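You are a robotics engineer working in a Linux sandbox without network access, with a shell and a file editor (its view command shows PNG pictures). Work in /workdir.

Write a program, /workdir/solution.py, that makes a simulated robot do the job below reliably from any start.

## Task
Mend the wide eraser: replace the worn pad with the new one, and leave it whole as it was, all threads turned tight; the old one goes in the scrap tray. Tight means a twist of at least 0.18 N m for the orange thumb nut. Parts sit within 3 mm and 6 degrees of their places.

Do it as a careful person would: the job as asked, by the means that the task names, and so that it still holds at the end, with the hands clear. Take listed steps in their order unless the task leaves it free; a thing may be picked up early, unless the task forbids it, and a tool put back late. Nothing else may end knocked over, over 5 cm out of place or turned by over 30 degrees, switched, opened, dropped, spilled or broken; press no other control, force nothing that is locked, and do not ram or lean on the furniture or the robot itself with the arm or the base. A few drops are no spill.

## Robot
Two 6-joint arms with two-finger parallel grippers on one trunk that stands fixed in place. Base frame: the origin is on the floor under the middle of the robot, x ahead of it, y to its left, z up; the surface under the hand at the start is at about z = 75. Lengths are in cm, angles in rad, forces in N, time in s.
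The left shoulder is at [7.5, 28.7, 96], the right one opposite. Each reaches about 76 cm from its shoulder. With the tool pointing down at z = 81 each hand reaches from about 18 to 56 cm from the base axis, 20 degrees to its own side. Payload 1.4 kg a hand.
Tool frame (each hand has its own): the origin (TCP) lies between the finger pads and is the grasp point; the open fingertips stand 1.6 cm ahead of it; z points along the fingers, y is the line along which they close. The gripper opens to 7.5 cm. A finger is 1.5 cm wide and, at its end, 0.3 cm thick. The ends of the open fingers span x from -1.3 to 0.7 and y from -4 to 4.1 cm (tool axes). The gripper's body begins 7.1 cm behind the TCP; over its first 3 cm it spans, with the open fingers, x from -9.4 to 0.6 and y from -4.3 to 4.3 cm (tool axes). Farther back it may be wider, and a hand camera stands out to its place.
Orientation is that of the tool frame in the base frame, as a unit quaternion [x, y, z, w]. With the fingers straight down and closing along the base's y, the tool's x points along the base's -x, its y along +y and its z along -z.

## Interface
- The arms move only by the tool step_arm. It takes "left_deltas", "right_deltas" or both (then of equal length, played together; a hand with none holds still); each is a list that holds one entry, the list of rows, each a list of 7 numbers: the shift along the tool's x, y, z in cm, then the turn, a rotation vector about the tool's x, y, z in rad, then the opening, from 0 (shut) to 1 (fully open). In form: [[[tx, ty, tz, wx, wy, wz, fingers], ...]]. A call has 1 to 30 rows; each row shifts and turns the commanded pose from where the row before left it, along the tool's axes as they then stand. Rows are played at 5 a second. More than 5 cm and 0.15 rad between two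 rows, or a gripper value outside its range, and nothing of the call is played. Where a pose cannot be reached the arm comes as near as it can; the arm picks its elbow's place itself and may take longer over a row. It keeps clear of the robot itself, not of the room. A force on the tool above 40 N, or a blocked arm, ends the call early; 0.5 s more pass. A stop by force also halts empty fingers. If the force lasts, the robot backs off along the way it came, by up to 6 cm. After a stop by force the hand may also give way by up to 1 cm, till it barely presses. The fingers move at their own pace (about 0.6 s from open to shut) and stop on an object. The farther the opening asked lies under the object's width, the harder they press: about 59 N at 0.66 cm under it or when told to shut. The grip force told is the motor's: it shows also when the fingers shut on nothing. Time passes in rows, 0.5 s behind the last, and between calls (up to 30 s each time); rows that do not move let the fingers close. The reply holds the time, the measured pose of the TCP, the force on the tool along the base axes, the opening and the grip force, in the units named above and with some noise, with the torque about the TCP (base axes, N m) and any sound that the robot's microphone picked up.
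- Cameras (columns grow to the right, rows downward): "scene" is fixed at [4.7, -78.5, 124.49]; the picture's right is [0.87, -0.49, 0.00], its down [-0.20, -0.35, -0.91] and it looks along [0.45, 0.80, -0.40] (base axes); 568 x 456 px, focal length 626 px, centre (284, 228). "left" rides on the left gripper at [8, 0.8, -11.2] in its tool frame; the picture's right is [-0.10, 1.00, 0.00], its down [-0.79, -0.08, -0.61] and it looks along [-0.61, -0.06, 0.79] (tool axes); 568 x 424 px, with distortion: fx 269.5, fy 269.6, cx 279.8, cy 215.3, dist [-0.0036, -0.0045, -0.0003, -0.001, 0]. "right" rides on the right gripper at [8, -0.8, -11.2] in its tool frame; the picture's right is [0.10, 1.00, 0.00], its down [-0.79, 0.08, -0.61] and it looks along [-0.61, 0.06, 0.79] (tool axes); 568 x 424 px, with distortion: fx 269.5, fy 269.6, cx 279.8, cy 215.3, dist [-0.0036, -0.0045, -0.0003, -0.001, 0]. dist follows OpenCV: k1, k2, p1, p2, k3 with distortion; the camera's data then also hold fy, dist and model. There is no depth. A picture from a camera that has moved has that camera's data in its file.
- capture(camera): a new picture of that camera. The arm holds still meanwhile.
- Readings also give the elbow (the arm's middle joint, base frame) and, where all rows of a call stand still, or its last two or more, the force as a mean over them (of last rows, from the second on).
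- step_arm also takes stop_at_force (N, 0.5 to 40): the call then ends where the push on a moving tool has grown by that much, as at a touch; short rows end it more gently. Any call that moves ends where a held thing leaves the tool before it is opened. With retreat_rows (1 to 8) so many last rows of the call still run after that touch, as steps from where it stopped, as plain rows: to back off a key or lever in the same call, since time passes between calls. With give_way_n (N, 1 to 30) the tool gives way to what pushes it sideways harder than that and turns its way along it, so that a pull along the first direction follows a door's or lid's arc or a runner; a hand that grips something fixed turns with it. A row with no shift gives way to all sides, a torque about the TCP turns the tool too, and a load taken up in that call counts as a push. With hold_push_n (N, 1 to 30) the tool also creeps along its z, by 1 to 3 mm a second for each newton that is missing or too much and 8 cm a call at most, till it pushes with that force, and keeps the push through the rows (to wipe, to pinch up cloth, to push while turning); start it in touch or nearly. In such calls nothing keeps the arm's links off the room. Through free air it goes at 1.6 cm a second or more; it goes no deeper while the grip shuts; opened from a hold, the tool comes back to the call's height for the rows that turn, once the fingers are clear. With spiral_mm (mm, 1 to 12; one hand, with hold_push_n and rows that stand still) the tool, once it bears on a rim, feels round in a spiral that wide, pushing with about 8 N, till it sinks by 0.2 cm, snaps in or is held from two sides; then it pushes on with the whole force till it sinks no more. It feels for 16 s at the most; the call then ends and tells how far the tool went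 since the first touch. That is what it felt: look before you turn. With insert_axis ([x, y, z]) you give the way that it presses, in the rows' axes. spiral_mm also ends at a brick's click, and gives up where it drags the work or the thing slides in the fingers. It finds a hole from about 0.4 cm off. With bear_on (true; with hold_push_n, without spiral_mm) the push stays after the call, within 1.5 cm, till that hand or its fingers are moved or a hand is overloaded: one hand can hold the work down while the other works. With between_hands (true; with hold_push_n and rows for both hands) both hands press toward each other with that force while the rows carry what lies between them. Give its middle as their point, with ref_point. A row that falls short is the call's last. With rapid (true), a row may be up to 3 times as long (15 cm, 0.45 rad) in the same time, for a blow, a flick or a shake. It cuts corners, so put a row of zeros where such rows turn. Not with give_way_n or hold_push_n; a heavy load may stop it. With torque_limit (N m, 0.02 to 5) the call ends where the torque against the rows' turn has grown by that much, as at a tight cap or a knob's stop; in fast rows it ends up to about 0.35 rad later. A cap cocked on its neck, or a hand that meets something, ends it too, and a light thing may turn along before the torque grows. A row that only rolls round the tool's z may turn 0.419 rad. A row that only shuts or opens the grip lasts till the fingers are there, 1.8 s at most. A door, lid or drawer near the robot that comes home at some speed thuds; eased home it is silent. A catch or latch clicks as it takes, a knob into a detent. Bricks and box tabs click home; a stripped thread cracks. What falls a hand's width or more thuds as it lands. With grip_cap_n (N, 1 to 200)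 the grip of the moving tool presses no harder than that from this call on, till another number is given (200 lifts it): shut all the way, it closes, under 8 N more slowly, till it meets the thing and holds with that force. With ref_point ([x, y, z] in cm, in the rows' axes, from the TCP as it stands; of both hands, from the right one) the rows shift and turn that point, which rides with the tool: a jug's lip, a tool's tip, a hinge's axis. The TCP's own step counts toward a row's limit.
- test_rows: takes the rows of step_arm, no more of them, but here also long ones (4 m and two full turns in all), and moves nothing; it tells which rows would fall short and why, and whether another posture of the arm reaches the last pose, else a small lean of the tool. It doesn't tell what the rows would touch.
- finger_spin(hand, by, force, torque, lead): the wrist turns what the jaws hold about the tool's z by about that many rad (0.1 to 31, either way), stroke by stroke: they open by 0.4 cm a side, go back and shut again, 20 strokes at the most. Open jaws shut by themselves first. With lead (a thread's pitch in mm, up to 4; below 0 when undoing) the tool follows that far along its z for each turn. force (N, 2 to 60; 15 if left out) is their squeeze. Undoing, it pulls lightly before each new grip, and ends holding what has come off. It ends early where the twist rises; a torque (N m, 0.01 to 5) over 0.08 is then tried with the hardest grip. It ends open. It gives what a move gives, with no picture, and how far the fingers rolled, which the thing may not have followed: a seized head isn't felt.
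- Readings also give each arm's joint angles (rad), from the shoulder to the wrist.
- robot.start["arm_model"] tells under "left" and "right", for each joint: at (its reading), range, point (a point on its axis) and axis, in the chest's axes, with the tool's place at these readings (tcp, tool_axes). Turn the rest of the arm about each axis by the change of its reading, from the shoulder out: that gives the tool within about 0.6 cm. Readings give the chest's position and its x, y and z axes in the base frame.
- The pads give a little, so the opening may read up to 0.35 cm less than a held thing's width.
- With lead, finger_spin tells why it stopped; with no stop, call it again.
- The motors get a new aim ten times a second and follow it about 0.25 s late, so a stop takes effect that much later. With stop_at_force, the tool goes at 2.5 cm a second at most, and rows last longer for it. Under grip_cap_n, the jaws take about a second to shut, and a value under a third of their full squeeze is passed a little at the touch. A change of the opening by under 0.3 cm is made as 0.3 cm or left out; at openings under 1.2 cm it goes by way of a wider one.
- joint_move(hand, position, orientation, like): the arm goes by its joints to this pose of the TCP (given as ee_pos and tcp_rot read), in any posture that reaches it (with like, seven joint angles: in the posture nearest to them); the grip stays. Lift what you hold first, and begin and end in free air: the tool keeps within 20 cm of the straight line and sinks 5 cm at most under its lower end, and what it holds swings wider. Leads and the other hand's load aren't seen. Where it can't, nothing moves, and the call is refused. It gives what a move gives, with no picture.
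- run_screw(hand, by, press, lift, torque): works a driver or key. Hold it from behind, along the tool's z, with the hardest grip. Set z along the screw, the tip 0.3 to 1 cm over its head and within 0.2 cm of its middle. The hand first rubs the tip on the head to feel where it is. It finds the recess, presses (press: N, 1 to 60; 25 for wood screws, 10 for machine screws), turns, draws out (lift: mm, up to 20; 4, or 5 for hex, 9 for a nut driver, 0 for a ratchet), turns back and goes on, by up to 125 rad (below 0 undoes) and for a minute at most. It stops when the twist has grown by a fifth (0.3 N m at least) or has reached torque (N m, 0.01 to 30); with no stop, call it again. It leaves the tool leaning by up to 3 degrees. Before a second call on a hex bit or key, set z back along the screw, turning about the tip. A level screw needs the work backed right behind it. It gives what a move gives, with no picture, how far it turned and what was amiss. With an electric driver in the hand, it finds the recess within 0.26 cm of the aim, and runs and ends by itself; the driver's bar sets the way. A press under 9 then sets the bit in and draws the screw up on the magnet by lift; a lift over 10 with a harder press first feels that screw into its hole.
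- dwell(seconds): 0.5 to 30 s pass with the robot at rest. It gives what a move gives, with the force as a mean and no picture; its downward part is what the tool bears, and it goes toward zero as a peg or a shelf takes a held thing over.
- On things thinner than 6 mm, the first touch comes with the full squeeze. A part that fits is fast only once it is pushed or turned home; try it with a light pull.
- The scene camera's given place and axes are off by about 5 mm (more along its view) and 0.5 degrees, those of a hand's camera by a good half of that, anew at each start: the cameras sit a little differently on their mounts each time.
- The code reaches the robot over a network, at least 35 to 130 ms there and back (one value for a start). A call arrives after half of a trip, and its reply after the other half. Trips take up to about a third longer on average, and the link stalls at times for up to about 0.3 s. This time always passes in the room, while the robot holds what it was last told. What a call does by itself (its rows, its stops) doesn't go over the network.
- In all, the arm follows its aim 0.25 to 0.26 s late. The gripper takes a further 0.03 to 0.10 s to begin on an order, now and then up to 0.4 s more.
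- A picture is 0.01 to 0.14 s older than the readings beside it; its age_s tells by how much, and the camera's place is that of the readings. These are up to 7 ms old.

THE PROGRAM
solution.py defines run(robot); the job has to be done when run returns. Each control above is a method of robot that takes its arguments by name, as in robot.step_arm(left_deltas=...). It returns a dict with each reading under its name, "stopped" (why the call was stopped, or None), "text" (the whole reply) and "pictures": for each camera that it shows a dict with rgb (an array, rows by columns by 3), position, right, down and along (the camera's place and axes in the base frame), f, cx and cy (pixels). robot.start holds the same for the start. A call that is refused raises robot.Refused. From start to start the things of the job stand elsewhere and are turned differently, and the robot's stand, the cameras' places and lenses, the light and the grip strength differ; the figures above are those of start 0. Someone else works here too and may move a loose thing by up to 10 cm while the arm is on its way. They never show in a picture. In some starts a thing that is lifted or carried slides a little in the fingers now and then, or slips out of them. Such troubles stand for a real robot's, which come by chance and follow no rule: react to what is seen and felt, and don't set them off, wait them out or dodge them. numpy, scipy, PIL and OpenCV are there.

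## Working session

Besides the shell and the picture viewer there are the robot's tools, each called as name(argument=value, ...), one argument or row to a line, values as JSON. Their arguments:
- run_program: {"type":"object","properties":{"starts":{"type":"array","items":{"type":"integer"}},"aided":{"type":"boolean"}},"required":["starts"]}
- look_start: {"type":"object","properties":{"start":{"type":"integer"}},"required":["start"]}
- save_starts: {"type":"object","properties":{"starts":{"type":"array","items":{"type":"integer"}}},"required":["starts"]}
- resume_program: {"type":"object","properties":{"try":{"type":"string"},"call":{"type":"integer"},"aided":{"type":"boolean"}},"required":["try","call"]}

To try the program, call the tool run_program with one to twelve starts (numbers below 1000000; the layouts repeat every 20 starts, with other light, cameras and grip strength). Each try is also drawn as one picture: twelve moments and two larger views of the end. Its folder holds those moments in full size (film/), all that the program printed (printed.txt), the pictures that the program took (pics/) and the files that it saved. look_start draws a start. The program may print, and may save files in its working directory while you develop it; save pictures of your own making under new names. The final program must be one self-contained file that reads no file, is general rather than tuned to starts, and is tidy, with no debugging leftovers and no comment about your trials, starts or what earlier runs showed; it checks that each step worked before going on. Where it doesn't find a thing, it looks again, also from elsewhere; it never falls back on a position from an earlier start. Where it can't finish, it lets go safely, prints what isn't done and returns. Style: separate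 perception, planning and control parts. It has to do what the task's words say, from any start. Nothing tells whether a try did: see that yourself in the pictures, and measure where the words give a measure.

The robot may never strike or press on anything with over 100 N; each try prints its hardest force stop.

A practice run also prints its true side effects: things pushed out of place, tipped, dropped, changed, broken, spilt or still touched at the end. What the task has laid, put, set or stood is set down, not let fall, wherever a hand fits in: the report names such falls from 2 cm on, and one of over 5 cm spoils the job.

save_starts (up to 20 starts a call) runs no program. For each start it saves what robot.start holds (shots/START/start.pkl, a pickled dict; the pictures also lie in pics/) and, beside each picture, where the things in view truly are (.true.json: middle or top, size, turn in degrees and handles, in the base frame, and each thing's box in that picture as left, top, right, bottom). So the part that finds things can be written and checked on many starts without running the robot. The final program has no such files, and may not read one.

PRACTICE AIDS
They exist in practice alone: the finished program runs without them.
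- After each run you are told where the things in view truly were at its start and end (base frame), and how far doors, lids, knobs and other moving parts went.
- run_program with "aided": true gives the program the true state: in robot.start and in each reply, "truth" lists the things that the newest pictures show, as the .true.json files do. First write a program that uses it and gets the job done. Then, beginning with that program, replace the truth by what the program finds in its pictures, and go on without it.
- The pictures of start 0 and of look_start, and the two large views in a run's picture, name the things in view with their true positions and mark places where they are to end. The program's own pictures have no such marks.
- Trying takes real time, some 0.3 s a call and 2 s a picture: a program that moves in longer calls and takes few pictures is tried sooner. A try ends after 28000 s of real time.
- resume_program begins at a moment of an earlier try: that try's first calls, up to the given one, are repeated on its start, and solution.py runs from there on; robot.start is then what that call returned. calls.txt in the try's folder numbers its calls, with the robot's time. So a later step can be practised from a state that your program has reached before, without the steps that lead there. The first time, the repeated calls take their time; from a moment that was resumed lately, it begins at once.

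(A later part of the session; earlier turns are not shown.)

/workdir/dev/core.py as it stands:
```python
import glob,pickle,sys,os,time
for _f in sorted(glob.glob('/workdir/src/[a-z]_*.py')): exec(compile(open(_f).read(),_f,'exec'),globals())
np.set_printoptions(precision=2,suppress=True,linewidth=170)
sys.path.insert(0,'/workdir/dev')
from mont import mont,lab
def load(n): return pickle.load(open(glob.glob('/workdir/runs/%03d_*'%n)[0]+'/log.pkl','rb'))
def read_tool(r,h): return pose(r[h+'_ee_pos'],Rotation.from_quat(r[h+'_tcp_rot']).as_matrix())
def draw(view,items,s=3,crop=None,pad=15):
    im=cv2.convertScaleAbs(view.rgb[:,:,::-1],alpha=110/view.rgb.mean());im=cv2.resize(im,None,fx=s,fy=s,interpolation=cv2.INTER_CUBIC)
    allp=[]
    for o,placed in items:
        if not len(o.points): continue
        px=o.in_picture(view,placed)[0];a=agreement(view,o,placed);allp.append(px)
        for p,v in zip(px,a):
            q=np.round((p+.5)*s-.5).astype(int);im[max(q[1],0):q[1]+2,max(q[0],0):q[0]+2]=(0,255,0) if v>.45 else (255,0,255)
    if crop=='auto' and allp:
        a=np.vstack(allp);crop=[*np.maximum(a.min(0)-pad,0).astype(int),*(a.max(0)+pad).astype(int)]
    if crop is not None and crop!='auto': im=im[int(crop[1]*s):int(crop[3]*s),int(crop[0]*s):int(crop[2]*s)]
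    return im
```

run_program(
  starts=[110,111,112,113,114,115,116,117,118,119,120,121],
  aided=true,
)

```text
start 110: the program ran to its end; ended at 1101 s after 727 calls; force stops 0; side effects: none; picture: runs/028_start110/film.png
truly, at the start (base frame, cm): wide eraser body middle [44.7, 8.5, 78.8], turned -54.0 degrees; outer felt pad middle [41.9, 12.3, 79.6], turned -54.0 degrees; new pad middle [35.7, 39.3, 77.4], turned -103.0 degrees; outer felt pad middle [47.5, 4.7, 79.6], turned -54.0 degrees; pad frame middle [44.7, 8.5, 78.9], turned -54.0 degrees; thick brass washer middle [38.7, 16.6, 79.7], turned -54.0 degrees; thick brass washer middle [50.6, 0.5, 79.7], turned -54.0 degrees; orange thumb nut middle [38.7, 16.6, 80.8], turned -54.0 degrees; orange thumb nut middle [50.6, 0.5, 80.8], turned -54.0 degrees; worn pad middle [44.7, 8.5, 79.6], turned -54.0 degrees; scrap tray top [46.1, -15.0, 76.3], turned -85.0 degrees; scrap tray middle [46.1, -15.0, 77.4], turned -85.0 degrees; mending board middle [40.7, 11.6, 75.4], turned -85.0 degrees; eraser leaflet middle [68.0, 23.3, 88.3], turned -85.0 degrees
truly, at the end (base frame, cm): wide eraser body middle [44.2, 8.7, 78.8], turned -48.0 degrees; outer felt pad middle [41.0, 12.2, 79.6], turned -48.0 degrees; new pad middle [44.1, 8.7, 79.6], turned 132.0 degrees; outer felt pad middle [47.3, 5.2, 79.6], turned -48.0 degrees; pad frame middle [44.2, 8.7, 78.9], turned -48.0 degrees; thick brass washer middle [37.5, 16.1, 79.7], turned -49.0 degrees; thick brass washer middle [50.9, 1.3, 79.7], turned -63.0 degrees; orange thumb nut middle [37.5, 16.1, 80.8], turned 23.0 degrees; orange thumb nut middle [50.8, 1.2, 80.8], turned 31.0 degrees; worn pad middle [48.3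, -16.8, 77.8], turned -55.0 degrees; scrap tray top [46.1, -15.1, 76.3], turned -85.0 degrees; scrap tray middle [46.1, -15.1, 77.4], turned -85.0 degrees; mending board middle [40.7, 11.6, 75.4], turned -85.0 degrees
The eraser is mended.

start 111: the program ran to its end; ended at 1463 s after 889 calls; force stops 0; side effects: none; picture: runs/028_start111/film.png
truly, at the start (base frame, cm): wide eraser body middle [51.5, -15.9, 78.8], turned -95.0 degrees; outer felt pad middle [51.9, -11.3, 79.6], turned -95.0 degrees; new pad middle [43.8, 4.0, 77.4], turned -54.0 degrees; outer felt pad middle [51.0, -20.6, 79.6], turned -95.0 degrees; pad frame middle [51.5, -15.9, 78.9], turned -95.0 degrees; thick brass washer middle [52.4, -6.0, 79.7], turned -95.0 degrees; thick brass washer middle [50.5, -25.9, 79.7], turned -95.0 degrees; orange thumb nut middle [52.4, -6.0, 80.8], turned -95.0 degrees; orange thumb nut middle [50.5, -25.9, 80.8], turned -95.0 degrees; worn pad middle [51.5, -15.9, 79.6], turned -95.0 degrees; scrap tray top [40.6, -41.5, 76.3], turned -104.0 degrees; mending board middle [44.0, -14.5, 75.4], turned -104.0 degrees; scrap tray middle [40.6, -41.5, 77.4], turned -104.0 degrees
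truly, at the end (base frame, cm): wide eraser body middle [53.4, -16.6, 78.8], turned -107.0 degrees; outer felt pad middle [54.8, -12.2, 79.6], turned -108.0 degrees; new pad middle [53.4, -16.6, 79.6], turned -107.0 degrees; outer felt pad middle [52.0, -21.1, 79.6], turned -107.0 degrees; pad frame middle [53.4, -16.7, 78.9], turned -107.0 degrees; thick brass washer middle [56.4, -7.1, 79.7], turned 176.0 degrees; thick brass washer middle [50.3, -26.2, 79.7], turned -62.0 degrees; orange thumb nut middle [56.4, -7.1, 80.8], turned -11.0 degrees; orange thumb nut middle [50.4, -26.2, 80.8], turned -21.0 degrees; worn pad middle [40.9, -41.8, 77.8], turned 167.0 degrees; scrap tray top [40.6, -41.5, 76.3], turned -104.0 degrees; scrap tray middle [40.6, -41.5, 77.4], turned -104.0 degrees; mending board middle [44.0, -14.5, 75.4], turned -104.0 degrees
While trying to put on the first washer: the right hand has met something.
While trying to put on the second washer: the right hand has met something.
While trying to put on the second washer: the right hand has met something.
While trying to put on the second nut: a thing lies elsewhere than was planned for.
While trying to tighten the first nut: the nut has taken only 0.17 N m.
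The eraser is mended.

start 112: the program ran to its end; ended at 1028 s after 633 calls; force stops 0; side effects: none; picture: runs/028_start112/film.png
truly, at the start (base frame, cm): wide eraser body middle [45.5, 2.1, 78.8], turned -84.0 degrees; outer felt pad middle [45.0, 6.8, 79.6], turned -84.0 degrees; new pad middle [38.3, 20.7, 77.4], turned 72.0 degrees; outer felt pad middle [46.0, -2.6, 79.6], turned -84.0 degrees; pad frame middle [45.5, 2.1, 78.9], turned -84.0 degrees; thick brass washer middle [44.4, 12.0, 79.7], turned -84.0 degrees; thick brass washer middle [46.6, -7.8, 79.7], turned -84.0 degrees; orange thumb nut middle [44.4, 12.0, 80.8], turned -84.0 degrees; orange thumb nut middle [46.6, -7.8, 80.8], turned -84.0 degrees; worn pad middle [45.5, 2.1, 79.6], turned -84.0 degrees; scrap tray top [49.2, -23.4, 76.3], turned -88.0 degrees; mending board middle [45.2, 3.5, 75.4], turned -88.0 degrees; scrap tray middle [49.2, -23.4, 77.4], turned -88.0 degrees
truly, at the end (base frame, cm): wide eraser body middle [45.1, 1.8, 78.8], turned -82.0 degrees; outer felt pad middle [44.4, 6.5, 79.6], turned -82.0 degrees; new pad middle [45.1, 1.8, 79.6], turned 98.0 degrees; outer felt pad middle [45.7, -2.9, 79.6], turned -82.0 degrees; pad frame middle [45.0, 1.8, 78.9], turned -82.0 degrees; thick brass washer middle [43.6, 11.7, 79.7], turned -68.0 degrees; thick brass washer middle [46.4, -8.1, 79.7], turned 169.0 degrees; orange thumb nut middle [43.7, 11.7, 80.8], turned -38.0 degrees; orange thumb nut middle [46.4, -8.1, 80.8], turned 38.0 degrees; worn pad middle [49.7, -23.3, 77.8], turned -178.0 degrees; scrap tray top [49.2, -23.4, 76.3], turned -88.0 degrees; scrap tray middle [49.2, -23.4, 77.4], turned -88.0 degrees
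While trying to put on the first washer: a thing lies elsewhere than was planned for.
The eraser is mended.

start 113: the program ran to its end; ended at 1101 s after 618 calls; force stops 0; side effects: none; picture: runs/028_start113/film.png
truly, at the start (base frame, cm): wide eraser body middle [35.3, 10.1, 78.8], turned -81.0 degrees; outer felt pad middle [34.6, 14.8, 79.6], turned -81.0 degrees; new pad middle [43.9, 9.5, 77.4], turned 74.0 degrees; outer felt pad middle [36.0, 5.5, 79.6], turned -81.0 degrees; pad frame middle [35.3, 10.1, 78.9], turned -81.0 degrees; thick brass washer middle [33.8, 20.0, 79.7], turned -81.0 degrees; thick brass washer middle [36.8, 0.2, 79.7], turned -81.0 degrees; orange thumb nut middle [33.8, 20.0, 80.8], turned -81.0 degrees; orange thumb nut middle [36.8, 0.2, 80.8], turned -81.0 degrees; worn pad middle [35.3, 10.1, 79.6], turned -81.0 degrees; scrap tray top [43.4, -21.7, 76.3], turned -80.0 degrees; mending board middle [35.8, 4.3, 75.4], turned -80.0 degrees; scrap tray middle [43.4, -21.7, 77.4], turned -80.0 degrees; eraser leaflet middle [63.6, 22.7, 88.3], turned -75.0 degrees
truly, at the end (base frame, cm): wide eraser body middle [33.3, 9.3, 78.8], turned -93.0 degrees; outer felt pad middle [33.6, 13.9, 79.6], turned -93.0 degrees; new pad middle [33.3, 9.2, 79.6], turned -93.0 degrees; outer felt pad middle [33.0, 4.5, 79.6], turned -93.0 degrees; pad frame middle [33.3, 9.3, 78.9], turned -93.0 degrees; thick brass washer middle [33.9, 19.2, 79.7], turned -3.0 degrees; thick brass washer middle [32.7, -0.8, 79.7], turned -93.0 degrees; orange thumb nut middle [33.9, 19.2, 80.8], turned -58.0 degrees; orange thumb nut middle [32.7, -0.7, 80.8], turned 12.0 degrees; worn pad middle [43.7, -21.8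, 77.8], turned -170.0 degrees; scrap tray top [43.4, -21.8, 76.3], turned -80.0 degrees; scrap tray middle [43.4, -21.8, 77.4], turned -80.0 degrees; small whiteboard middle [45.8, 62.0, 75.4], turned -77.0 degrees; mending board middle [35.8, 4.3, 75.4], turned -80.0 degrees
While trying to tighten the first nut: the nut has taken only 0.19 N m.
The eraser is mended.

start 114: the program ran to its end; ended at 992 s after 626 calls; force stops 0; side effects: none; picture: runs/028_start114/film.png
truly, at the start (base frame, cm): wide eraser body middle [29.2, 5.9, 78.8], turned -103.0 degrees; outer felt pad middle [30.3, 10.5, 79.6], turned -103.0 degrees; new pad middle [40.6, 24.7, 77.4], turned -81.0 degrees; outer felt pad middle [28.2, 1.3, 79.6], turned -103.0 degrees; pad frame middle [29.2, 5.9, 78.9], turned -103.0 degrees; thick brass washer middle [31.5, 15.6, 79.7], turned -103.0 degrees; thick brass washer middle [26.9, -3.8, 79.7], turned -103.0 degrees; orange thumb nut middle [31.5, 15.6, 80.8], turned -103.0 degrees; orange thumb nut middle [26.9, -3.8, 80.8], turned -103.0 degrees; worn pad middle [29.2, 5.9, 79.6], turned -103.0 degrees; scrap tray top [31.9, -23.2, 76.3], turned -99.0 degrees; mending board middle [33.0, 3.9, 75.4], turned -99.0 degrees; scrap tray middle [31.9, -23.2, 77.4], turned -99.0 degrees; eraser leaflet middle [64.5, 10.3, 88.3], turned -104.0 degrees
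truly, at the end (base frame, cm): wide eraser body middle [28.6, 6.0, 78.8], turned -102.0 degrees; outer felt pad middle [29.5, 10.6, 79.6], turned -102.0 degrees; new pad middle [28.5, 6.0, 79.6], turned -102.0 degrees; outer felt pad middle [27.6, 1.4, 79.6], turned -102.0 degrees; pad frame middle [28.5, 6.0, 78.9], turned -102.0 degrees; thick brass washer middle [30.6, 15.8, 79.7], turned -144.0 degrees; thick brass washer middle [26.5, -3.8, 79.7], turned -41.0 degrees; orange thumb nut middle [30.7, 15.8, 80.8], turned -3.0 degrees; orange thumb nut middle [26.5, -3.8, 80.8], turned -38.0 degrees; worn pad middle [32.1, -23.0, 77.8], turned -159.0 degrees; scrap tray top [31.9, -23.2, 76.3], turned -99.0 degrees; scrap tray middle [31.9, -23.2, 77.4], turned -99.0 degrees; mending board middle [33.0, 3.9, 75.4], turned -99.0 degrees
While trying to take off the second washer: the washer slipped out of the fingers.
The eraser is mended.

start 115: the program ran to its end; ended at 946 s after 592 calls; force stops 0; side effects: none; picture: runs/028_start115/film.png
truly, at the start (base frame, cm): wide eraser body middle [40.3, -6.2, 78.8], turned -36.0 degrees; outer felt pad middle [36.5, -3.4, 79.6], turned -36.0 degrees; new pad middle [40.2, 13.0, 77.4], turned -88.0 degrees; outer felt pad middle [44.1, -9.0, 79.6], turned -36.0 degrees; pad frame middle [40.3, -6.2, 78.9], turned -36.0 degrees; thick brass washer middle [32.2, -0.3, 79.7], turned -36.0 degrees; thick brass washer middle [48.3, -12.2, 79.7], turned -36.0 degrees; orange thumb nut middle [32.2, -0.3, 80.8], turned -36.0 degrees; orange thumb nut middle [48.3, -12.2, 80.8], turned -36.0 degrees; worn pad middle [40.3, -6.2, 79.6], turned -36.0 degrees; scrap tray top [47.6,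 -25.9, 76.3], turned -77.0 degrees; scrap tray middle [47.6, -25.9, 77.4], turned -77.0 degrees; mending board middle [38.7, -0.2, 75.4], turned -77.0 degrees
truly, at the end (base frame, cm): wide eraser body middle [40.3, -6.8, 78.8], turned -36.0 degrees; outer felt pad middle [36.5, -4.0, 79.6], turned -36.0 degrees; new pad middle [40.3, -6.8, 79.6], turned -36.0 degrees; outer felt pad middle [44.1, -9.5, 79.6], turned -36.0 degrees; pad frame middle [40.3, -6.8, 78.9], turned -36.0 degrees; thick brass washer middle [32.3, -0.9, 79.7], turned 24.0 degrees; thick brass washer middle [48.4, -12.7, 79.7], turned -112.0 degrees; orange thumb nut middle [32.2, -0.9, 80.8], turned 42.0 degrees; orange thumb nut middle [48.4, -12.7, 80.8], turned 27.0 degrees; worn pad middle [47.8, -25.9, 77.8], turned 13.0 degrees; scrap tray top [47.6, -25.9, 76.3], turned -77.0 degrees; scrap tray middle [47.6, -25.9, 77.4], turned -77.0 degrees; small whiteboard middle [47.7, 57.8, 75.4], turned -75.0 degrees
While trying to put on the first washer: a thing lies elsewhere than was planned for.
The eraser is mended.

start 116: the program ran to its end; ended at 1093 s after 721 calls; force stops 0; side effects: none; picture: runs/028_start116/film.png
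truly, at the start (base frame, cm): wide eraser body middle [27.9, 20.2, 78.8], turned -39.0 degrees; outer felt pad middle [24.3, 23.1, 79.6], turned -39.0 degrees; new pad middle [32.5, 41.1, 77.4], turned 69.0 degrees; outer felt pad middle [31.6, 17.2, 79.6], turned -39.0 degrees; pad frame middle [27.9, 20.2, 78.9], turned -39.0 degrees; thick brass washer middle [20.1, 26.5, 79.7], turned -39.0 degrees; thick brass washer middle [35.7, 13.9, 79.7], turned -39.0 degrees; orange thumb nut middle [20.1, 26.5, 80.8], turned -39.0 degrees; orange thumb nut middle [35.7, 13.9, 80.8], turned -39.0 degrees; worn pad middle [27.9, 20.2, 79.6], turned -39.0 degrees; scrap tray top [38.8, 1.0, 76.3], turned 13.0 degrees; scrap tray middle [38.8, 1.0, 77.4], turned 13.0 degrees; mending board middle [31.2, 10.8, 75.4], turned -78.0 degrees; eraser leaflet middle [57.9, 23.9, 88.3], turned -76.0 degrees; small whiteboard middle [38.6, 67.8, 75.4], turned -75.0 degrees
truly, at the end (base frame, cm): wide eraser body middle [27.4, 19.4, 78.8], turned -42.0 degrees; outer felt pad middle [24.0, 22.5, 79.6], turned -42.0 degrees; new pad middle [27.5, 19.3, 79.6], turned -42.0 degrees; outer felt pad middle [31.0, 16.2, 79.6], turned -42.0 degrees; pad frame middle [27.5, 19.3, 78.9], turned -42.0 degrees; thick brass washer middle [20.0, 26.0, 79.7], turned -26.0 degrees; thick brass washer middle [35.0, 12.7, 79.7], turned -42.0 degrees; orange thumb nut middle [20.0, 26.0, 80.8], turned 147.0 degrees; orange thumb nut middle [34.9, 12.7, 80.8], turned 54.0 degrees; worn pad middle [38.9, 1.1, 77.8], turned -47.0 degrees; scrap tray top [38.8, 1.0, 76.3], turned 13.0 degrees; mending board middle [31.2, 10.8, 75.4], turned -78.0 degrees; small whiteboard middle [38.6, 67.8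, 75.4], turned -75.0 degrees; eraser leaflet middle [58.2, 23.9, 88.3], turned -76.0 degrees
While trying to put on the first washer: the left hand was stopped: stopped in row 7 (left hand): the arm was blocked; the commanded pose is now the measured one.
While trying to put on the first washer: the eraser is not where it was.
While trying to put on the first washer: the eraser is not where it was.
The eraser is mended.

start 117: the program ran to its end; ended at 926 s after 603 calls; force stops 0; side effects: none; picture: runs/028_start117/film.png
truly, at the start (base frame, cm): wide eraser body middle [39.9, 11.5, 78.8], turned -46.0 degrees; outer felt pad middle [36.6, 14.9, 79.6], turned -46.0 degrees; new pad middle [36.3, 29.7, 77.4], turned 123.0 degrees; outer felt pad middle [43.1, 8.1, 79.6], turned -46.0 degrees; pad frame middle [39.9, 11.5, 78.9], turned -46.0 degrees; thick brass washer middle [32.9, 18.7, 79.7], turned -46.0 degrees; thick brass washer middle [46.8, 4.3, 79.7], turned -46.0 degrees; orange thumb nut middle [32.9, 18.7, 80.8], turned -46.0 degrees; orange thumb nut middle [46.8, 4.3, 80.8], turned -46.0 degrees; worn pad middle [39.9, 11.5, 79.6], turned -46.0 degrees; scrap tray top [50.2, -14.2, 76.3], turned -75.0 degrees; mending board middle [40.5, 11.2, 75.4], turned -75.0 degrees; scrap tray middle [50.2, -14.2, 77.4], turned -75.0 degrees; eraser leaflet middle [67.4, 33.1, 88.3], turned -83.0 degrees
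truly, at the end (base frame, cm): wide eraser body middle [39.2, 11.5, 78.8], turned -48.0 degrees; outer felt pad middle [36.1, 15.0, 79.6], turned -49.0 degrees; new pad middle [39.3, 11.5, 79.6], turned 131.0 degrees; outer felt pad middle [42.3, 8.0, 79.6], turned -48.0 degrees; pad frame middle [39.3, 11.5, 78.9], turned -48.0 degrees; thick brass washer middle [32.6, 19.0, 79.7], turned -48.0 degrees; thick brass washer middle [45.9, 4.1, 79.7], turned -49.0 degrees; orange thumb nut middle [32.6, 18.9, 80.8], turned 23.0 degrees; orange thumb nut middle [45.9, 4.0, 80.8], turned 24.0 degrees; worn pad middle [50.5, -14.8, 77.8], turned -45.0 degrees; scrap tray top [50.3, -14.3, 76.3], turned -75.0 degrees; mending board middle [40.5, 11.2, 75.4], turned -75.0 degrees; scrap tray middle [50.3, -14.3, 77.4], turned -75.0 degrees; small whiteboard middle [45.7, 68.3, 75.4], turned -72.0 degrees
While trying to put the worn pad in the scrap tray: a thing lies elsewhere than was planned for.
The eraser is mended.

start 118: the program ran to its end; ended at 1061 s after 665 calls; force stops 0; side effects: none; picture: runs/028_start118/film.png
truly, at the start (base frame, cm): wide eraser body middle [40.9, 6.4, 78.8], turned -66.0 degrees; outer felt pad middle [39.0, 10.7, 79.6], turned -66.0 degrees; new pad middle [48.5, 24.1, 77.4], turned 138.0 degrees; outer felt pad middle [42.8, 2.1, 79.6], turned -66.0 degrees; pad frame middle [40.9, 6.4, 78.9], turned -66.0 degrees; thick brass washer middle [36.9, 15.5, 79.7], turned -66.0 degrees; thick brass washer middle [44.9, -2.8, 79.7], turned -66.0 degrees; orange thumb nut middle [36.9, 15.5, 80.8], turned -66.0 degrees; orange thumb nut middle [44.9, -2.8, 80.8], turned -66.0 degrees; worn pad middle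 [40.9, 6.4, 79.6], turned -66.0 degrees; scrap tray top [46.5, -14.6, 76.3], turned -79.0 degrees; mending board middle [38.5, 11.3, 75.4], turned -79.0 degrees; scrap tray middle [46.5, -14.6, 77.4], turned -79.0 degrees; eraser leaflet middle [67.8, 26.4, 88.3], turned -67.0 degrees
truly, at the end (base frame, cm): wide eraser body middle [40.5, 6.1, 78.8], turned -65.0 degrees; outer felt pad middle [38.5, 10.4, 79.6], turned -65.0 degrees; new pad middle [40.5, 6.1, 79.6], turned 114.0 degrees; outer felt pad middle [42.5, 1.9, 79.6], turned -65.0 degrees; pad frame middle [40.5, 6.1, 78.9], turned -65.0 degrees; thick brass washer middle [36.4, 15.2, 79.7], turned -156.0 degrees; thick brass washer middle [44.7, -3.0, 79.7], turned -50.0 degrees; orange thumb nut middle [36.3, 15.2, 80.8], turned 7.0 degrees; orange thumb nut middle [44.6, -3.0, 80.8], turned 12.0 degrees; worn pad middle [46.7, -14.4, 77.8], turned 11.0 degrees; scrap tray top [46.5, -14.6, 76.3], turned -79.0 degrees; mending board middle [38.5, 11.3, 75.4], turned -79.0 degrees; scrap tray middle [46.5, -14.6, 77.4], turned -79.0 degrees
The eraser is mended.

start 119: the program ran to its end; ended at 944 s after 609 calls; force stops 0; side effects: none; picture: runs/028_start119/film.png
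truly, at the start (base frame, cm): wide eraser body middle [44.6, 14.1, 78.8], turned -103.0 degrees; outer felt pad middle [45.7, 18.7, 79.6], turned -103.0 degrees; new pad middle [29.5, 26.4, 77.4], turned -142.0 degrees; outer felt pad middle [43.5, 9.6, 79.6], turned -103.0 degrees; pad frame middle [44.6, 14.1, 78.9], turned -103.0 degrees; thick brass washer middle [46.9, 23.9, 79.7], turned -103.0 degrees; thick brass washer middle [42.3, 4.4, 79.7], turned -103.0 degrees; orange thumb nut middle [46.9, 23.9, 80.8], turned -103.0 degrees; orange thumb nut middle [42.3, 4.4, 80.8], turned -103.0 degrees; worn pad middle [44.6, 14.1, 79.6], turned -103.0 degrees; scrap tray top [48.6, -8.4, 76.3], turned 168.0 degrees; mending board middle [41.5, 6.5, 75.4], turned -79.0 degrees; scrap tray middle [48.6, -8.4, 77.4], turned 168.0 degrees; eraser leaflet middle [67.9, 23.2, 88.3], turned -79.0 degrees
truly, at the end (base frame, cm): wide eraser body middle [44.0, 14.2, 78.8], turned -104.0 degrees; outer felt pad middle [45.1, 18.8, 79.6], turned -104.0 degrees; new pad middle [44.0, 14.3, 79.6], turned -104.0 degrees; outer felt pad middle [42.9, 9.6, 79.6], turned -104.0 degrees; pad frame middle [44.0, 14.3, 78.9], turned -103.0 degrees; thick brass washer middle [46.3, 24.0, 79.7], turned -103.0 degrees; thick brass washer middle [41.7, 4.6, 79.7], turned -118.0 degrees; orange thumb nut middle [46.4, 24.0, 80.8], turned -54.0 degrees; orange thumb nut middle [41.7, 4.5, 80.8], turned -36.0 degrees; worn pad middle [49.0, -8.4, 77.8], turned -132.0 degrees; scrap tray top [48.6, -8.4, 76.3], turned 168.0 degrees; mending board middle [41.5, 6.5, 75.4], turned -79.0 degrees
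The eraser is mended.

start 120: the program ran to its end; ended at 1012 s after 618 calls; force stops 0; side effects: none; picture: runs/028_start120/film.png
truly, at the start (base frame, cm): wide eraser body middle [48.4, -2.6, 78.8], turned -91.0 degrees; outer felt pad middle [48.5, 2.1, 79.6], turned -91.0 degrees; new pad middle [39.2, 27.4, 77.4], turned 36.0 degrees; outer felt pad middle [48.3, -7.3, 79.6], turned -91.0 degrees; pad frame middle [48.4, -2.6, 78.9], turned -91.0 degrees; thick brass washer middle [48.5, 7.4, 79.7], turned -91.0 degrees; thick brass washer middle [48.3, -12.6, 79.7], turned -91.0 degrees; orange thumb nut middle [48.5, 7.4, 80.8], turned -91.0 degrees; orange thumb nut middle [48.3, -12.6, 80.8], turned -91.0 degrees; worn pad middle [48.4, -2.6, 79.6], turned -91.0 degrees; scrap tray top [44.2, -29.9, 76.3], turned -85.0 degrees; mending board middle [39.0, -3.2, 75.4], turned -85.0 degrees; scrap tray middle [44.2, -29.9, 77.4], turned -85.0 degrees; small whiteboard middle [54.8, 55.7, 75.4], turned -82.0 degrees; plus key middle [44.4, 79.0, 76.6], slid to -0.0 (shut 0.0, open 0.2)
truly, at the end (base frame, cm): wide eraser body middle [47.7, -3.0, 78.8], turned -87.0 degrees; outer felt pad middle [47.5, 1.7, 79.6], turned -86.0 degrees; new pad middle [47.7, -3.0, 79.6], turned -87.0 degrees; outer felt pad middle [48.0, -7.7, 79.6], turned -87.0 degrees; pad frame middle [47.7, -3.0, 78.9], turned -86.0 degrees; thick brass washer middle [47.1, 7.0, 79.7], turned -86.0 degrees; thick brass washer middle [48.3, -13.0, 79.7], turned 144.0 degrees; orange thumb nut middle [47.1, 7.0, 80.8], turned -20.0 degrees; orange thumb nut middle [48.3, -13.0, 80.8], turned -12.0 degrees; worn pad middle [44.4, -29.8, 77.8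], turned -176.0 degrees; scrap tray top [44.2, -29.8, 76.3], turned -85.0 degrees; scrap tray middle [44.2, -29.8, 77.4], turned -85.0 degrees; small whiteboard middle [54.8, 55.7, 75.4], turned -82.0 degrees
truly, parts that move: plus key slides from 0 (shut) to 2 (open) mm: -0 at the start, -0 to -0 on the way, -0 at the end
The eraser is mended.

start 121: the program ran to its end; ended at 959 s after 580 calls; force stops 0; side effects: none; picture: runs/028_start121/film.png
truly, at the start (base frame, cm): wide eraser body middle [28.6, -10.1, 78.8], turned -102.0 degrees; outer felt pad middle [29.6, -5.5, 79.6], turned -102.0 degrees; new pad middle [37.0, 8.2, 77.4], turned 112.0 degrees; outer felt pad middle [27.7, -14.7, 79.6], turned -102.0 degrees; pad frame middle [28.6, -10.1, 78.9], turned -102.0 degrees; thick brass washer middle [30.7, -0.3, 79.7], turned -102.0 degrees; thick brass washer middle [26.6, -19.9, 79.7], turned -102.0 degrees; orange thumb nut middle [30.7, -0.3, 80.8], turned -102.0 degrees; orange thumb nut middle [26.6, -19.9, 80.8], turned -102.0 degrees; worn pad middle [28.6, -10.1, 79.6], turned -102.0 degrees; scrap tray top [26.5, -37.0, 76.3], turned -132.0 degrees; scrap tray middle [26.5, -37.0, 77.4], turned -132.0 degrees; mending board middle [28.4, -17.1, 75.4], turned -125.0 degrees; folded paper middle [50.0, -55.2, 75.1], its own corners [[47.0, -48.5, 75.0], [42.8, -54.3, 75.2], [52.7, -61.8, 75.2], [57.1, -55.6, 75.0]], 39% lying open; eraser leaflet middle [63.8, -26.6, 88.3], turned -141.0 degrees
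truly, at the end (base frame, cm): wide eraser body middle [28.3, -10.1, 78.8], turned -106.0 degrees; outer felt pad middle [29.6, -5.6, 79.6], turned -106.0 degrees; new pad middle [28.3, -10.2, 79.6], turned 74.0 degrees; outer felt pad middle [27.0, -14.7, 79.6], turned -106.0 degrees; pad frame middle [28.3, -10.1, 78.9], turned -106.0 degrees; thick brass washer middle [31.0, -0.5, 79.7], turned -90.0 degrees; thick brass washer middle [25.5, -19.8, 79.7], turned -136.0 degrees; orange thumb nut middle [31.0, -0.5, 80.8], turned -34.0 degrees; orange thumb nut middle [25.6, -19.8, 80.8], turned -36.0 degrees; worn pad middle [26.6, -37.0, 77.8], turned 168.0 degrees; scrap tray top [26.5, -37.0, 76.3], turned -132.0 degrees; scrap tray middle [26.5, -37.0, 77.4], turned -132.0 degrees; mending board middle [28.4, -17.1, 75.4], turned -125.0 degrees; folded paper middle [50.0, -55.2, 75.1], its own corners [[47.0, -48.5, 75.0], [42.8, -54.3, 75.2], [52.7, -61.8, 75.2], [57.1, -55.6, 75.0]], 39% lying open
The eraser is mended.
```

```bash
cd /workdir/runs; for d in 028_*; do echo -n "$d "; grep TWIST $d/log.txt | tr '\n' ' '; echo; done; grep -n -B7 -A3 "met something" 028_start111/log.txt | cut -c1-190 | head -50
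```

```text
028_start110  TWIST 0.000  TWIST 0.000  TWIST 0.303  TWIST 0.000  TWIST 0.289 
028_start111  TWIST 0.000  TWIST 0.000  TWIST 0.302  TWIST 0.000  TWIST 0.166  TWIST 0.214 
028_start112  TWIST 0.000  TWIST 0.294  TWIST 0.000  TWIST 0.294 
028_start113  TWIST 0.000  TWIST 0.253  TWIST 0.000  TWIST 0.193  TWIST 0.433 
028_start114  TWIST 0.000  TWIST 0.280  TWIST 0.000  TWIST 0.000  TWIST 0.323 
028_start115  TWIST 0.000  TWIST 0.249  TWIST 0.000  TWIST 0.325 
028_start116  TWIST 0.000  TWIST 0.256  TWIST 0.000  TWIST 0.000  TWIST 0.000  TWIST 0.325 
028_start117  TWIST 0.000  TWIST 0.291  TWIST 0.000  TWIST 0.329 
028_start118  TWIST 0.000  TWIST 0.306  TWIST 0.000  TWIST 0.273 
028_start119  TWIST 0.000  TWIST 0.274  TWIST 0.000  TWIST 0.299 
028_start120  TWIST 0.000  TWIST 0.279  TWIST 0.000  TWIST 0.257 
028_start121  TWIST 0.000  TWIST 0.302  TWIST 0.000  TWIST 0.000  TWIST 0.273 
243- inserted
244-  #359 t628 look right True E 50.56 -15.86 86.9 true ([51.2, -15.9], -94.0) 0.47/405 0.47/407 0.12/359 0.14/370 0.13/319 cpu 2.9
245-   offset frame 0.52/185 [ 0.01  0.03 -0.09 -0.   -0.   -0.  ] true [51.2, -16.0] yaw -94.0 tilt 0 z 2.6 rel [-0.1  -0.01]
246-== #359 t628 put on the first washer
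247- pick washer right tilt 0.00 hd -0.84 goal [ 50.02 -25.85  79.3 ]
248-  #363 t636 look right False E 50.56 -15.86 86.9 true ([51.2, -15.9], -94.0) 0.00/0 cpu 0.1
249-   follow washer True 0.00/0 0.75/74 | board est [ 34.37 -19.6 ] rel [-4.62 15.96  0.  ] yaw 59.3 tilt 0.0 true [34.9, -19.6] yaw -35.0 tilt 0 z 0.0 rel [-4.83 16.  ]
250:!! While trying to put on the first washer: the right hand has met something.
251- pick washer right tilt 0.00 hd -0.84 goal [ 50.01 -25.84  79.3 ]
252-  #370 t647 look right True E 50.60 -15.83 86.8 true ([51.2, -15.9], -94.0) 0.52/253 0.51/257 0.15/331 0.15/278 0.15/415 cpu 2.8
253-   follow washer True 0.13/368 0.13/306 0.78/74 | board est [ 34.26 -19.72] rel [-4.8  16.12  0.  ] yaw 59.4 tilt 0.0 true [34.9, -19.6] yaw -35.0 tilt 0 z 0.0 rel [-4.83 16.  ]
--
274- inserted
275-  #392 t691 look right True E 50.62 -15.74 86.9 true ([51.2, -15.9], -94.0) 0.67/346 cpu 0.1
276-   offset washer 0.83/62 [-0.02  0.02 -0.15 -0.   -0.   -0.  ] true [50.4, -25.9] yaw -48.0 tilt 0 z 3.4 rel [-10.03   0.1 ]
277-== #392 t691 put on the second washer
278- pick washer right tilt 0.33 hd 0.99 goal [51.15 -5.76 79.3 ]
279-  #396 t697 look right True E 50.61 -15.69 86.9 true ([51.2, -15.9], -94.0) 0.47/176 0.48/165 0.20/329 0.14/366 0.19/324 cpu 2.3
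280-   follow washer True 0.15/282 0.16/195 0.82/67 | board est [37.53  0.64] rel [15.6  13.96  0.  ] yaw -0.5 tilt 0.0 true [38.3, 0.3] yaw -93.0 tilt 0 z 0.0 rel [15.26 14.  ]
281:!! While trying to put on the second washer: the right hand has met something.
282- pick washer right tilt 0.33 hd 0.99 goal [51.16 -5.71 79.3 ]
283-  #403 t710 look right False E 50.62 -15.70 86.9 true ([51.2, -15.9], -94.0) 0.38/25 cpu 0.1
284-   follow washer True 0.38/25 0.81/68 | board est [37.38  0.72] rel [15.68 14.13  0.  ] yaw -0.5 tilt 0.0 true [38.3, 0.3] yaw -93.0 tilt 0 z 0.0 rel [15.26 14.  ]
285:!! While trying to put on the second washer: the right hand has met something.
286- pick washer right tilt 0.00 hd -1.63 goal [51.17 -5.72 79.3 ]
287-  #411 t724 look right True E 50.62 -15.72 86.9 true ([51.2, -15.9], -94.0) 0.53/255 0.53/254 cpu 1.1
288-   follow washer True 0.53/255 0.53/254 0.77/74 | board est [37.57  0.34] rel [15.31 13.89  0.  ] yaw -0.5 tilt 0.0 true [38.3, 0.3] yaw -93.0 tilt 0 z 0.0 rel [15.26 14.  ]
```

```bash
cd /workdir/runs; awk '/put on the first washer$/{p=1} /put on the second washer$/{p=0} p' 028_start116/log.txt | cut -c1-210 | head -60; cat ../dev/u4.py ../dev/lg.py | head -50
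```

```text
== #299 t511 put on the first washer
 pick washer left tilt 0.33 hd -0.67 goal [19.61 26.19 79.3 ]
  #303 t516 look left True E 27.40 19.98 -38.4 true ([27.4, 20.3], -39.0) 0.65/173 cpu 0.1
   follow washer True 0.65/173 0.92/81 | board est [35.43 34.14] rel [-2.51 16.09  0.  ] yaw -0.0 tilt 0.0 true [35.5, 34.4] yaw -39.0 tilt 0 z 0.0 rel [-2.58 16.06]
  #304 step_arm: the left forearm leant on something, up to 25 N | stopped in row 7 (left hand): the arm was blocked; the commanded pose is now the measured one
!! While trying to put on the first washer: the left hand was stopped: stopped in row 7 (left hand): the arm was blocked; the commanded pose is now the measured one.
 pick washer left tilt 0.33 hd -0.67 goal [19.57 26.19 79.3 ]
  #308 t523 look left True E 27.41 20.00 -38.3 true ([27.4, 20.3], -39.0) 0.68/289 cpu 0.1
   follow washer True 0.68/289 0.88/79 | board est [35.48 34.12] rel [-2.42 16.09  0.  ] yaw -0.1 tilt 0.0 true [35.5, 34.4] yaw -39.0 tilt 0 z 0.0 rel [-2.58 16.06]
  #310 t526 look left True E 27.40 20.00 -38.3 true ([27.4, 20.3], -39.0) 0.71/173 cpu 0.1
   follow washer True 0.71/173 0.77/71 | board est [35.49 34.09] rel [-2.39 16.07  0.  ] yaw -0.1 tilt 0.0 true [35.5, 34.4] yaw -39.0 tilt 0 z 0.0 rel [-2.58 16.06]
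  #312 t529 look left True E 27.39 19.96 -38.1 true ([27.4, 20.3], -39.0) 0.70/173 cpu 0.1
     held left est [35.59 34.08] rel [-2.25 16.17 -0.01] yaw -0.6 tilt 0.6 true [35.6, 34.5] yaw -38.0 tilt 0 z 0.0 rel [-2.56 16.2 ]
   #313 crept miss [-0.21  0.05 -0.31] F [0.2, 0.3, -0.8]
  #314 t531 look left True E 27.41 20.01 -38.1 true ([27.4, 20.3], -39.0) 0.70/228 cpu 0.1
     held left est [35.36 34.11] rel [-2.45 16.    1.45] yaw -0.5 tilt 0.9 true [35.4, 34.5] yaw -38.0 tilt 1 z 1.5 rel [-2.72 16.07]
 picked o 2.07 left est [35.36 34.11] rel [-2.45 16.    1.45] yaw -0.5 tilt 0.9 true [35.4, 34.5] yaw -38.0 tilt 1 z 1.5 rel [-2.72 16.07]
  #316 t537 look left False E 27.41 20.01 -38.1 true ([27.4, 20.3], -39.0) 0.34/128 0.41/54 0.10/276 0.10/246 0.09/294 cpu 1.9
     held left est [19.77 26.14] rel [-9.8   0.11  7.27] yaw 14.6 tilt 0.9 true [19.8, 26.4] yaw -23.0 tilt 1 z 7.2 rel [-9.75 -0.04]
  #319 t542 look left False E 27.41 20.01 -38.1 true ([27.4, 20.3], -39.0) 0.30/114 0.31/114 cpu 1.0
     held left est [19.6  26.17] rel [-9.94  0.03  6.46] yaw 14.5 tilt 0.6 true [19.6, 26.4] yaw -23.0 tilt 2 z 6.4 rel [-9.9  -0.17]
!! While trying to put on the first washer: the eraser is not where it was.
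 find eraser
  #323 t548 look left False E 27.41 20.01 -38.1 true ([27.4, 20.3], -39.0) 0.45/27 cpu 0.1
     held left est [29.62 38.26] rel [-9.52 15.72  1.36] yaw 74.5 tilt 0.6 true [29.7, 38.6] yaw 37.0 tilt 2 z 1.4 rel [-9.73 15.67]
   #324 crept miss [-0.05  0.1   0.3 ] F [-0.7, 0.0, 2.2]
  #327 t553 look left True E 27.37 20.01 -38.2 true ([27.4, 20.3], -39.0) 0.66/139 cpu 0.1
   follow washer True 0.66/139 0.93/81 | board est [29.56 38.33] rel [-9.62 15.76  0.  ] yaw 74.5 tilt 0.0 true [29.7, 38.6] yaw 37.0 tilt 0 z 0.0 rel [-9.73 15.67]
 put board est [29.56 38.33] rel [-9.62 15.76  0.  ] yaw 74.5 tilt 0.0 true [29.7, 38.6] yaw 37.0 tilt 0 z 0.0 rel [-9.73 15.67]
  #330 t558 look left True E 27.39 19.99 -38.4 true ([27.4, 20.3], -39.0) 0.75/410 cpu 0.1
  #332 test_rows: left hand would fall short: row 4, 5 (row 4: the arm would meet the robot's body; short by 0.7 cm and 0.122 rad; no clear posture reaches the last pose from here)
  #334 test_rows: left hand would fall short: row 4, 5 (row 4: the arm would meet the robot's body; short by 0.7 cm and 0.122 rad; no clear posture reaches the last pose from here)
  #336 test_rows: left hand would fall short: row 4, 5 (row 4: the arm would meet the robot's body; short by 0.7 cm and 0.122 rad; no clear posture reaches the last pose from here)
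 pick washer left tilt 0.33 hd -0.67 goal [19.55 26.19 79.3 ]
  #340 t562 look left True E 27.38 19.99 -38.4 true ([27.4, 20.3], -39.0) 0.64/104 cpu 0.1
   follow washer True 0.64/104 0.92/80 | board est [29.55 38.28] rel [-9.64 15.69  0.  ] yaw 74.7 tilt 0.0 true [29.7, 38.6] yaw 37.0 tilt 0 z 0.0 rel [-9.73 15.67]
  #342 t565 look left False E 27.38 19.99 -38.4 true ([27.4, 20.3], -39.0) 0.71/9 cpu 0.1
   follow washer True 0.71/9 0.83/70 | board est [29.58 38.21] rel [-9.57 15.65  0.  ] yaw 74.6 tilt 0.0 true [29.7, 38.6] yaw 37.0 tilt 0 z 0.0 rel [-9.73 15.67]
  #344 t566 look left False E 27.37 19.99 -38.3 true ([27.4, 20.3], -39.0) 0.78/8 cpu 0.1
   follow washer True 0.78/8 0.84/70 | board est [29.6  38.21] rel [-9.56 15.68  0.  ] yaw 74.6 tilt 0.0 true [29.7, 38.6] yaw 37.0 tilt 0 z 0.0 rel [-9.73 15.67]
  #346 t569 look left False E 27.37 19.99 -38.3 true ([27.4, 20.3], -39.0) 0.80/8 cpu 0.0
     held left est [29.56 38.36] rel [-9.68 15.77 -0.02] yaw 74.7 tilt 0.5 true [29.7, 38.8] yaw 37.0 tilt 0 z 0.0 rel [-9.85 15.82]
   #347 crept miss [-0.01 -0.04 -0.16] F [-0.8, 0.1, 0.0]
  #348 t572 look left False E 27.37 19.99 -38.3 true ([27.4, 20.3], -39.0) 0.48/26 cpu 0.1
     held left est [29.56 38.32] rel [-9.66 15.74  1.6 ] yaw 74.7 tilt 0.9 true [29.6, 38.7] yaw 37.0 tilt 0 z 1.6 rel [-9.87 15.68]
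 picked o 2.07 left est [29.56 38.32] rel [-9.66 15.74  1.6 ] yaw 74.7 tilt 0.9 true [29.6, 38.7] yaw 37.0 tilt 0 z 1.6 rel [-9.87 15.68]
  #350 t577 look left True E 27.40 20.09 -38.7 true ([27.4, 20.3], -39.0) 0.37/124 0.38/122 cpu 1.0
     held left est [19.59 26.15] rel [-9.88 -0.15  7.24] yaw 15.4 tilt 0.5 true [19.6, 26.4] yaw -23.0 tilt 1 z 7.2 rel [-9.9  -0.17]
  #352 t580 look left False E 27.40 20.09 -38.7 true ([27.4, 20.3], -39.0) 0.31/108 0.31/108 cpu 1.0
     held left est [19.63 26.35] rel [-9.97  0.04  6.37] yaw 15.1 tilt 0.4 true [19.7, 26.6] yaw -23.0 tilt 2 z 6.3 rel [-9.95  0.05]
   #353 crept miss [-0.01 -0.04  0.17] F [-1.0, -0.6, 0.0]
   #354 crept miss [ 0.02 -0.02  0.44] F [0.4, 0.5, 2.5]
  #355 t585 look left False E 27.40 20.09 -38.7 true ([27.4, 20.3], -39.0) 0.25/111 0.26/111 cpu 0.9
     held left est [19.62 26.33] rel [-9.97  0.    3.38] yaw 15.1 tilt 0.1 true [19.7, 26.6] yaw -23.0 tilt 2 z 3.4 rel [-9.95  0.05]
!! While trying to put on the first washer: the eraser is not where it was.
 find eraser
  #359 t592 look left False E 27.40 20.09 -38.7 true ([27.4, 20.3], -39.0) 0.50/28 cpu 0.1
     held left est [29.62 38.22] rel [-9.6  15.54  1.53] yaw 74.8 tilt 0.6 true [29.7, 38.7] yaw 36.0 tilt 1 z 1.6 rel [-9.79 15.75]
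   #360 crept miss [-0.05 -0.01  0.3 ] F [-0.6, -0.6, 1.9]
  #363 t596 look left True E 27.35 20.01 -38.4 true ([27.4, 20.3], -39.0) 0.65/139 cpu 0.1
from lg2 import *
n,s,a,b=map(int,sys.argv[1:5]);L,S=loadlog(n,s)
for i in range(a,b+1):
    r=L[i][2]
    if L[i][0]=='step_arm':
        k=[k for k in L[i][1] if k.endswith('deltas')][0];h=k.split('_')[0];rows=np.array(L[i][1][k][0])
        print(i,h[0],len(rows),r[h+'_ee_pos'],np.round(np.delete(r[h+'_joint angles'],2),2),'o',r[h+'_opening'],'F',r[h+'_wrist_force'],'sum',rows[:,:3].sum(0).round(2))
from core import *
def loadrun(n,s): return pickle.load(open('/workdir/runs/%03d_start%d/log.pkl'%(n,s),'rb'))
def pic(L,i):
    (cam,P),=L[i][2]['pictures'].items();return cam,P
def sheet(L,idx,cols,scale=1,crop=None,out='/workdir/v/a.png'):
    ims=[]
    for i in idx:
        if L[i][0]!='capture': continue
        cam,P=pic(L,i);im=P['rgb'][:,:,::-1];im=cv2.convertScaleAbs(im,alpha=100/im.mean())
        if crop: im=im[crop[1]:crop[3],crop[0]:crop[2]]
        ims.append(lab(cv2.resize(im,None,fx=scale,fy=scale,interpolation=cv2.INTER_CUBIC),'%d %s'%(i,cam)))
    mont(ims,cols,out)
def jac(h,q):
    T=tool_at(h,q);J=[]
    for e in np.eye(6)*1e-5:
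        N=tool_at(h,q+e);J.append([*(place_of(N)-place_of(T))/100,*rotvec(N[:3,:3]@T[:3,:3].T)])
    return np.array(J).T/1e-5
def scatter(sets,title='',w=420,h=320,line=False):
    im=np.full((h,w,3),255,np.uint8);a=np.vstack([s for s in sets if len(s)]);lo,hi=a.min(0),a.max(0);hi=hi+1e-9
    f=lambda p:(int(8+(p[0]-lo[0])/(hi[0]-lo[0])*(w-16)),int(h-8-(p[1]-lo[1])/(hi[1]-lo[1])*(h-36)))
    cv2.line(im,f((0,lo[1])),f((0,hi[1])),(200,200,200));cv2.line(im,f((lo[0],0)),f((hi[0],0)),(200,200,200))
    C=[(255,0,0),(0,150,0),(0,0,255),(0,160,200),(200,0,200),(200,200,0),(0,0,0),(120,120,120)]
    for k,s in enumerate(sets):
        for i,p in enumerate(s):
            cv2.circle(im,f(p),1,C[k%8],-1)
            if line and i: cv2.line(im,f(s[i-1]),f(p),C[k%8])
    cv2.putText(im,'%s x %.3g..%.3g y %.3g..%.3g'%(title,lo[0],hi[0],lo[1],hi[1]),(3,14),0,.42,(0,0,0));return im
PAL=np.array([(90,130,60),(170,170,170),(200,60,160),(80,170,190),(255,80,0),(0,120,255),(0,230,230),(0,0,220),(0,0,0)],np.uint8)
```

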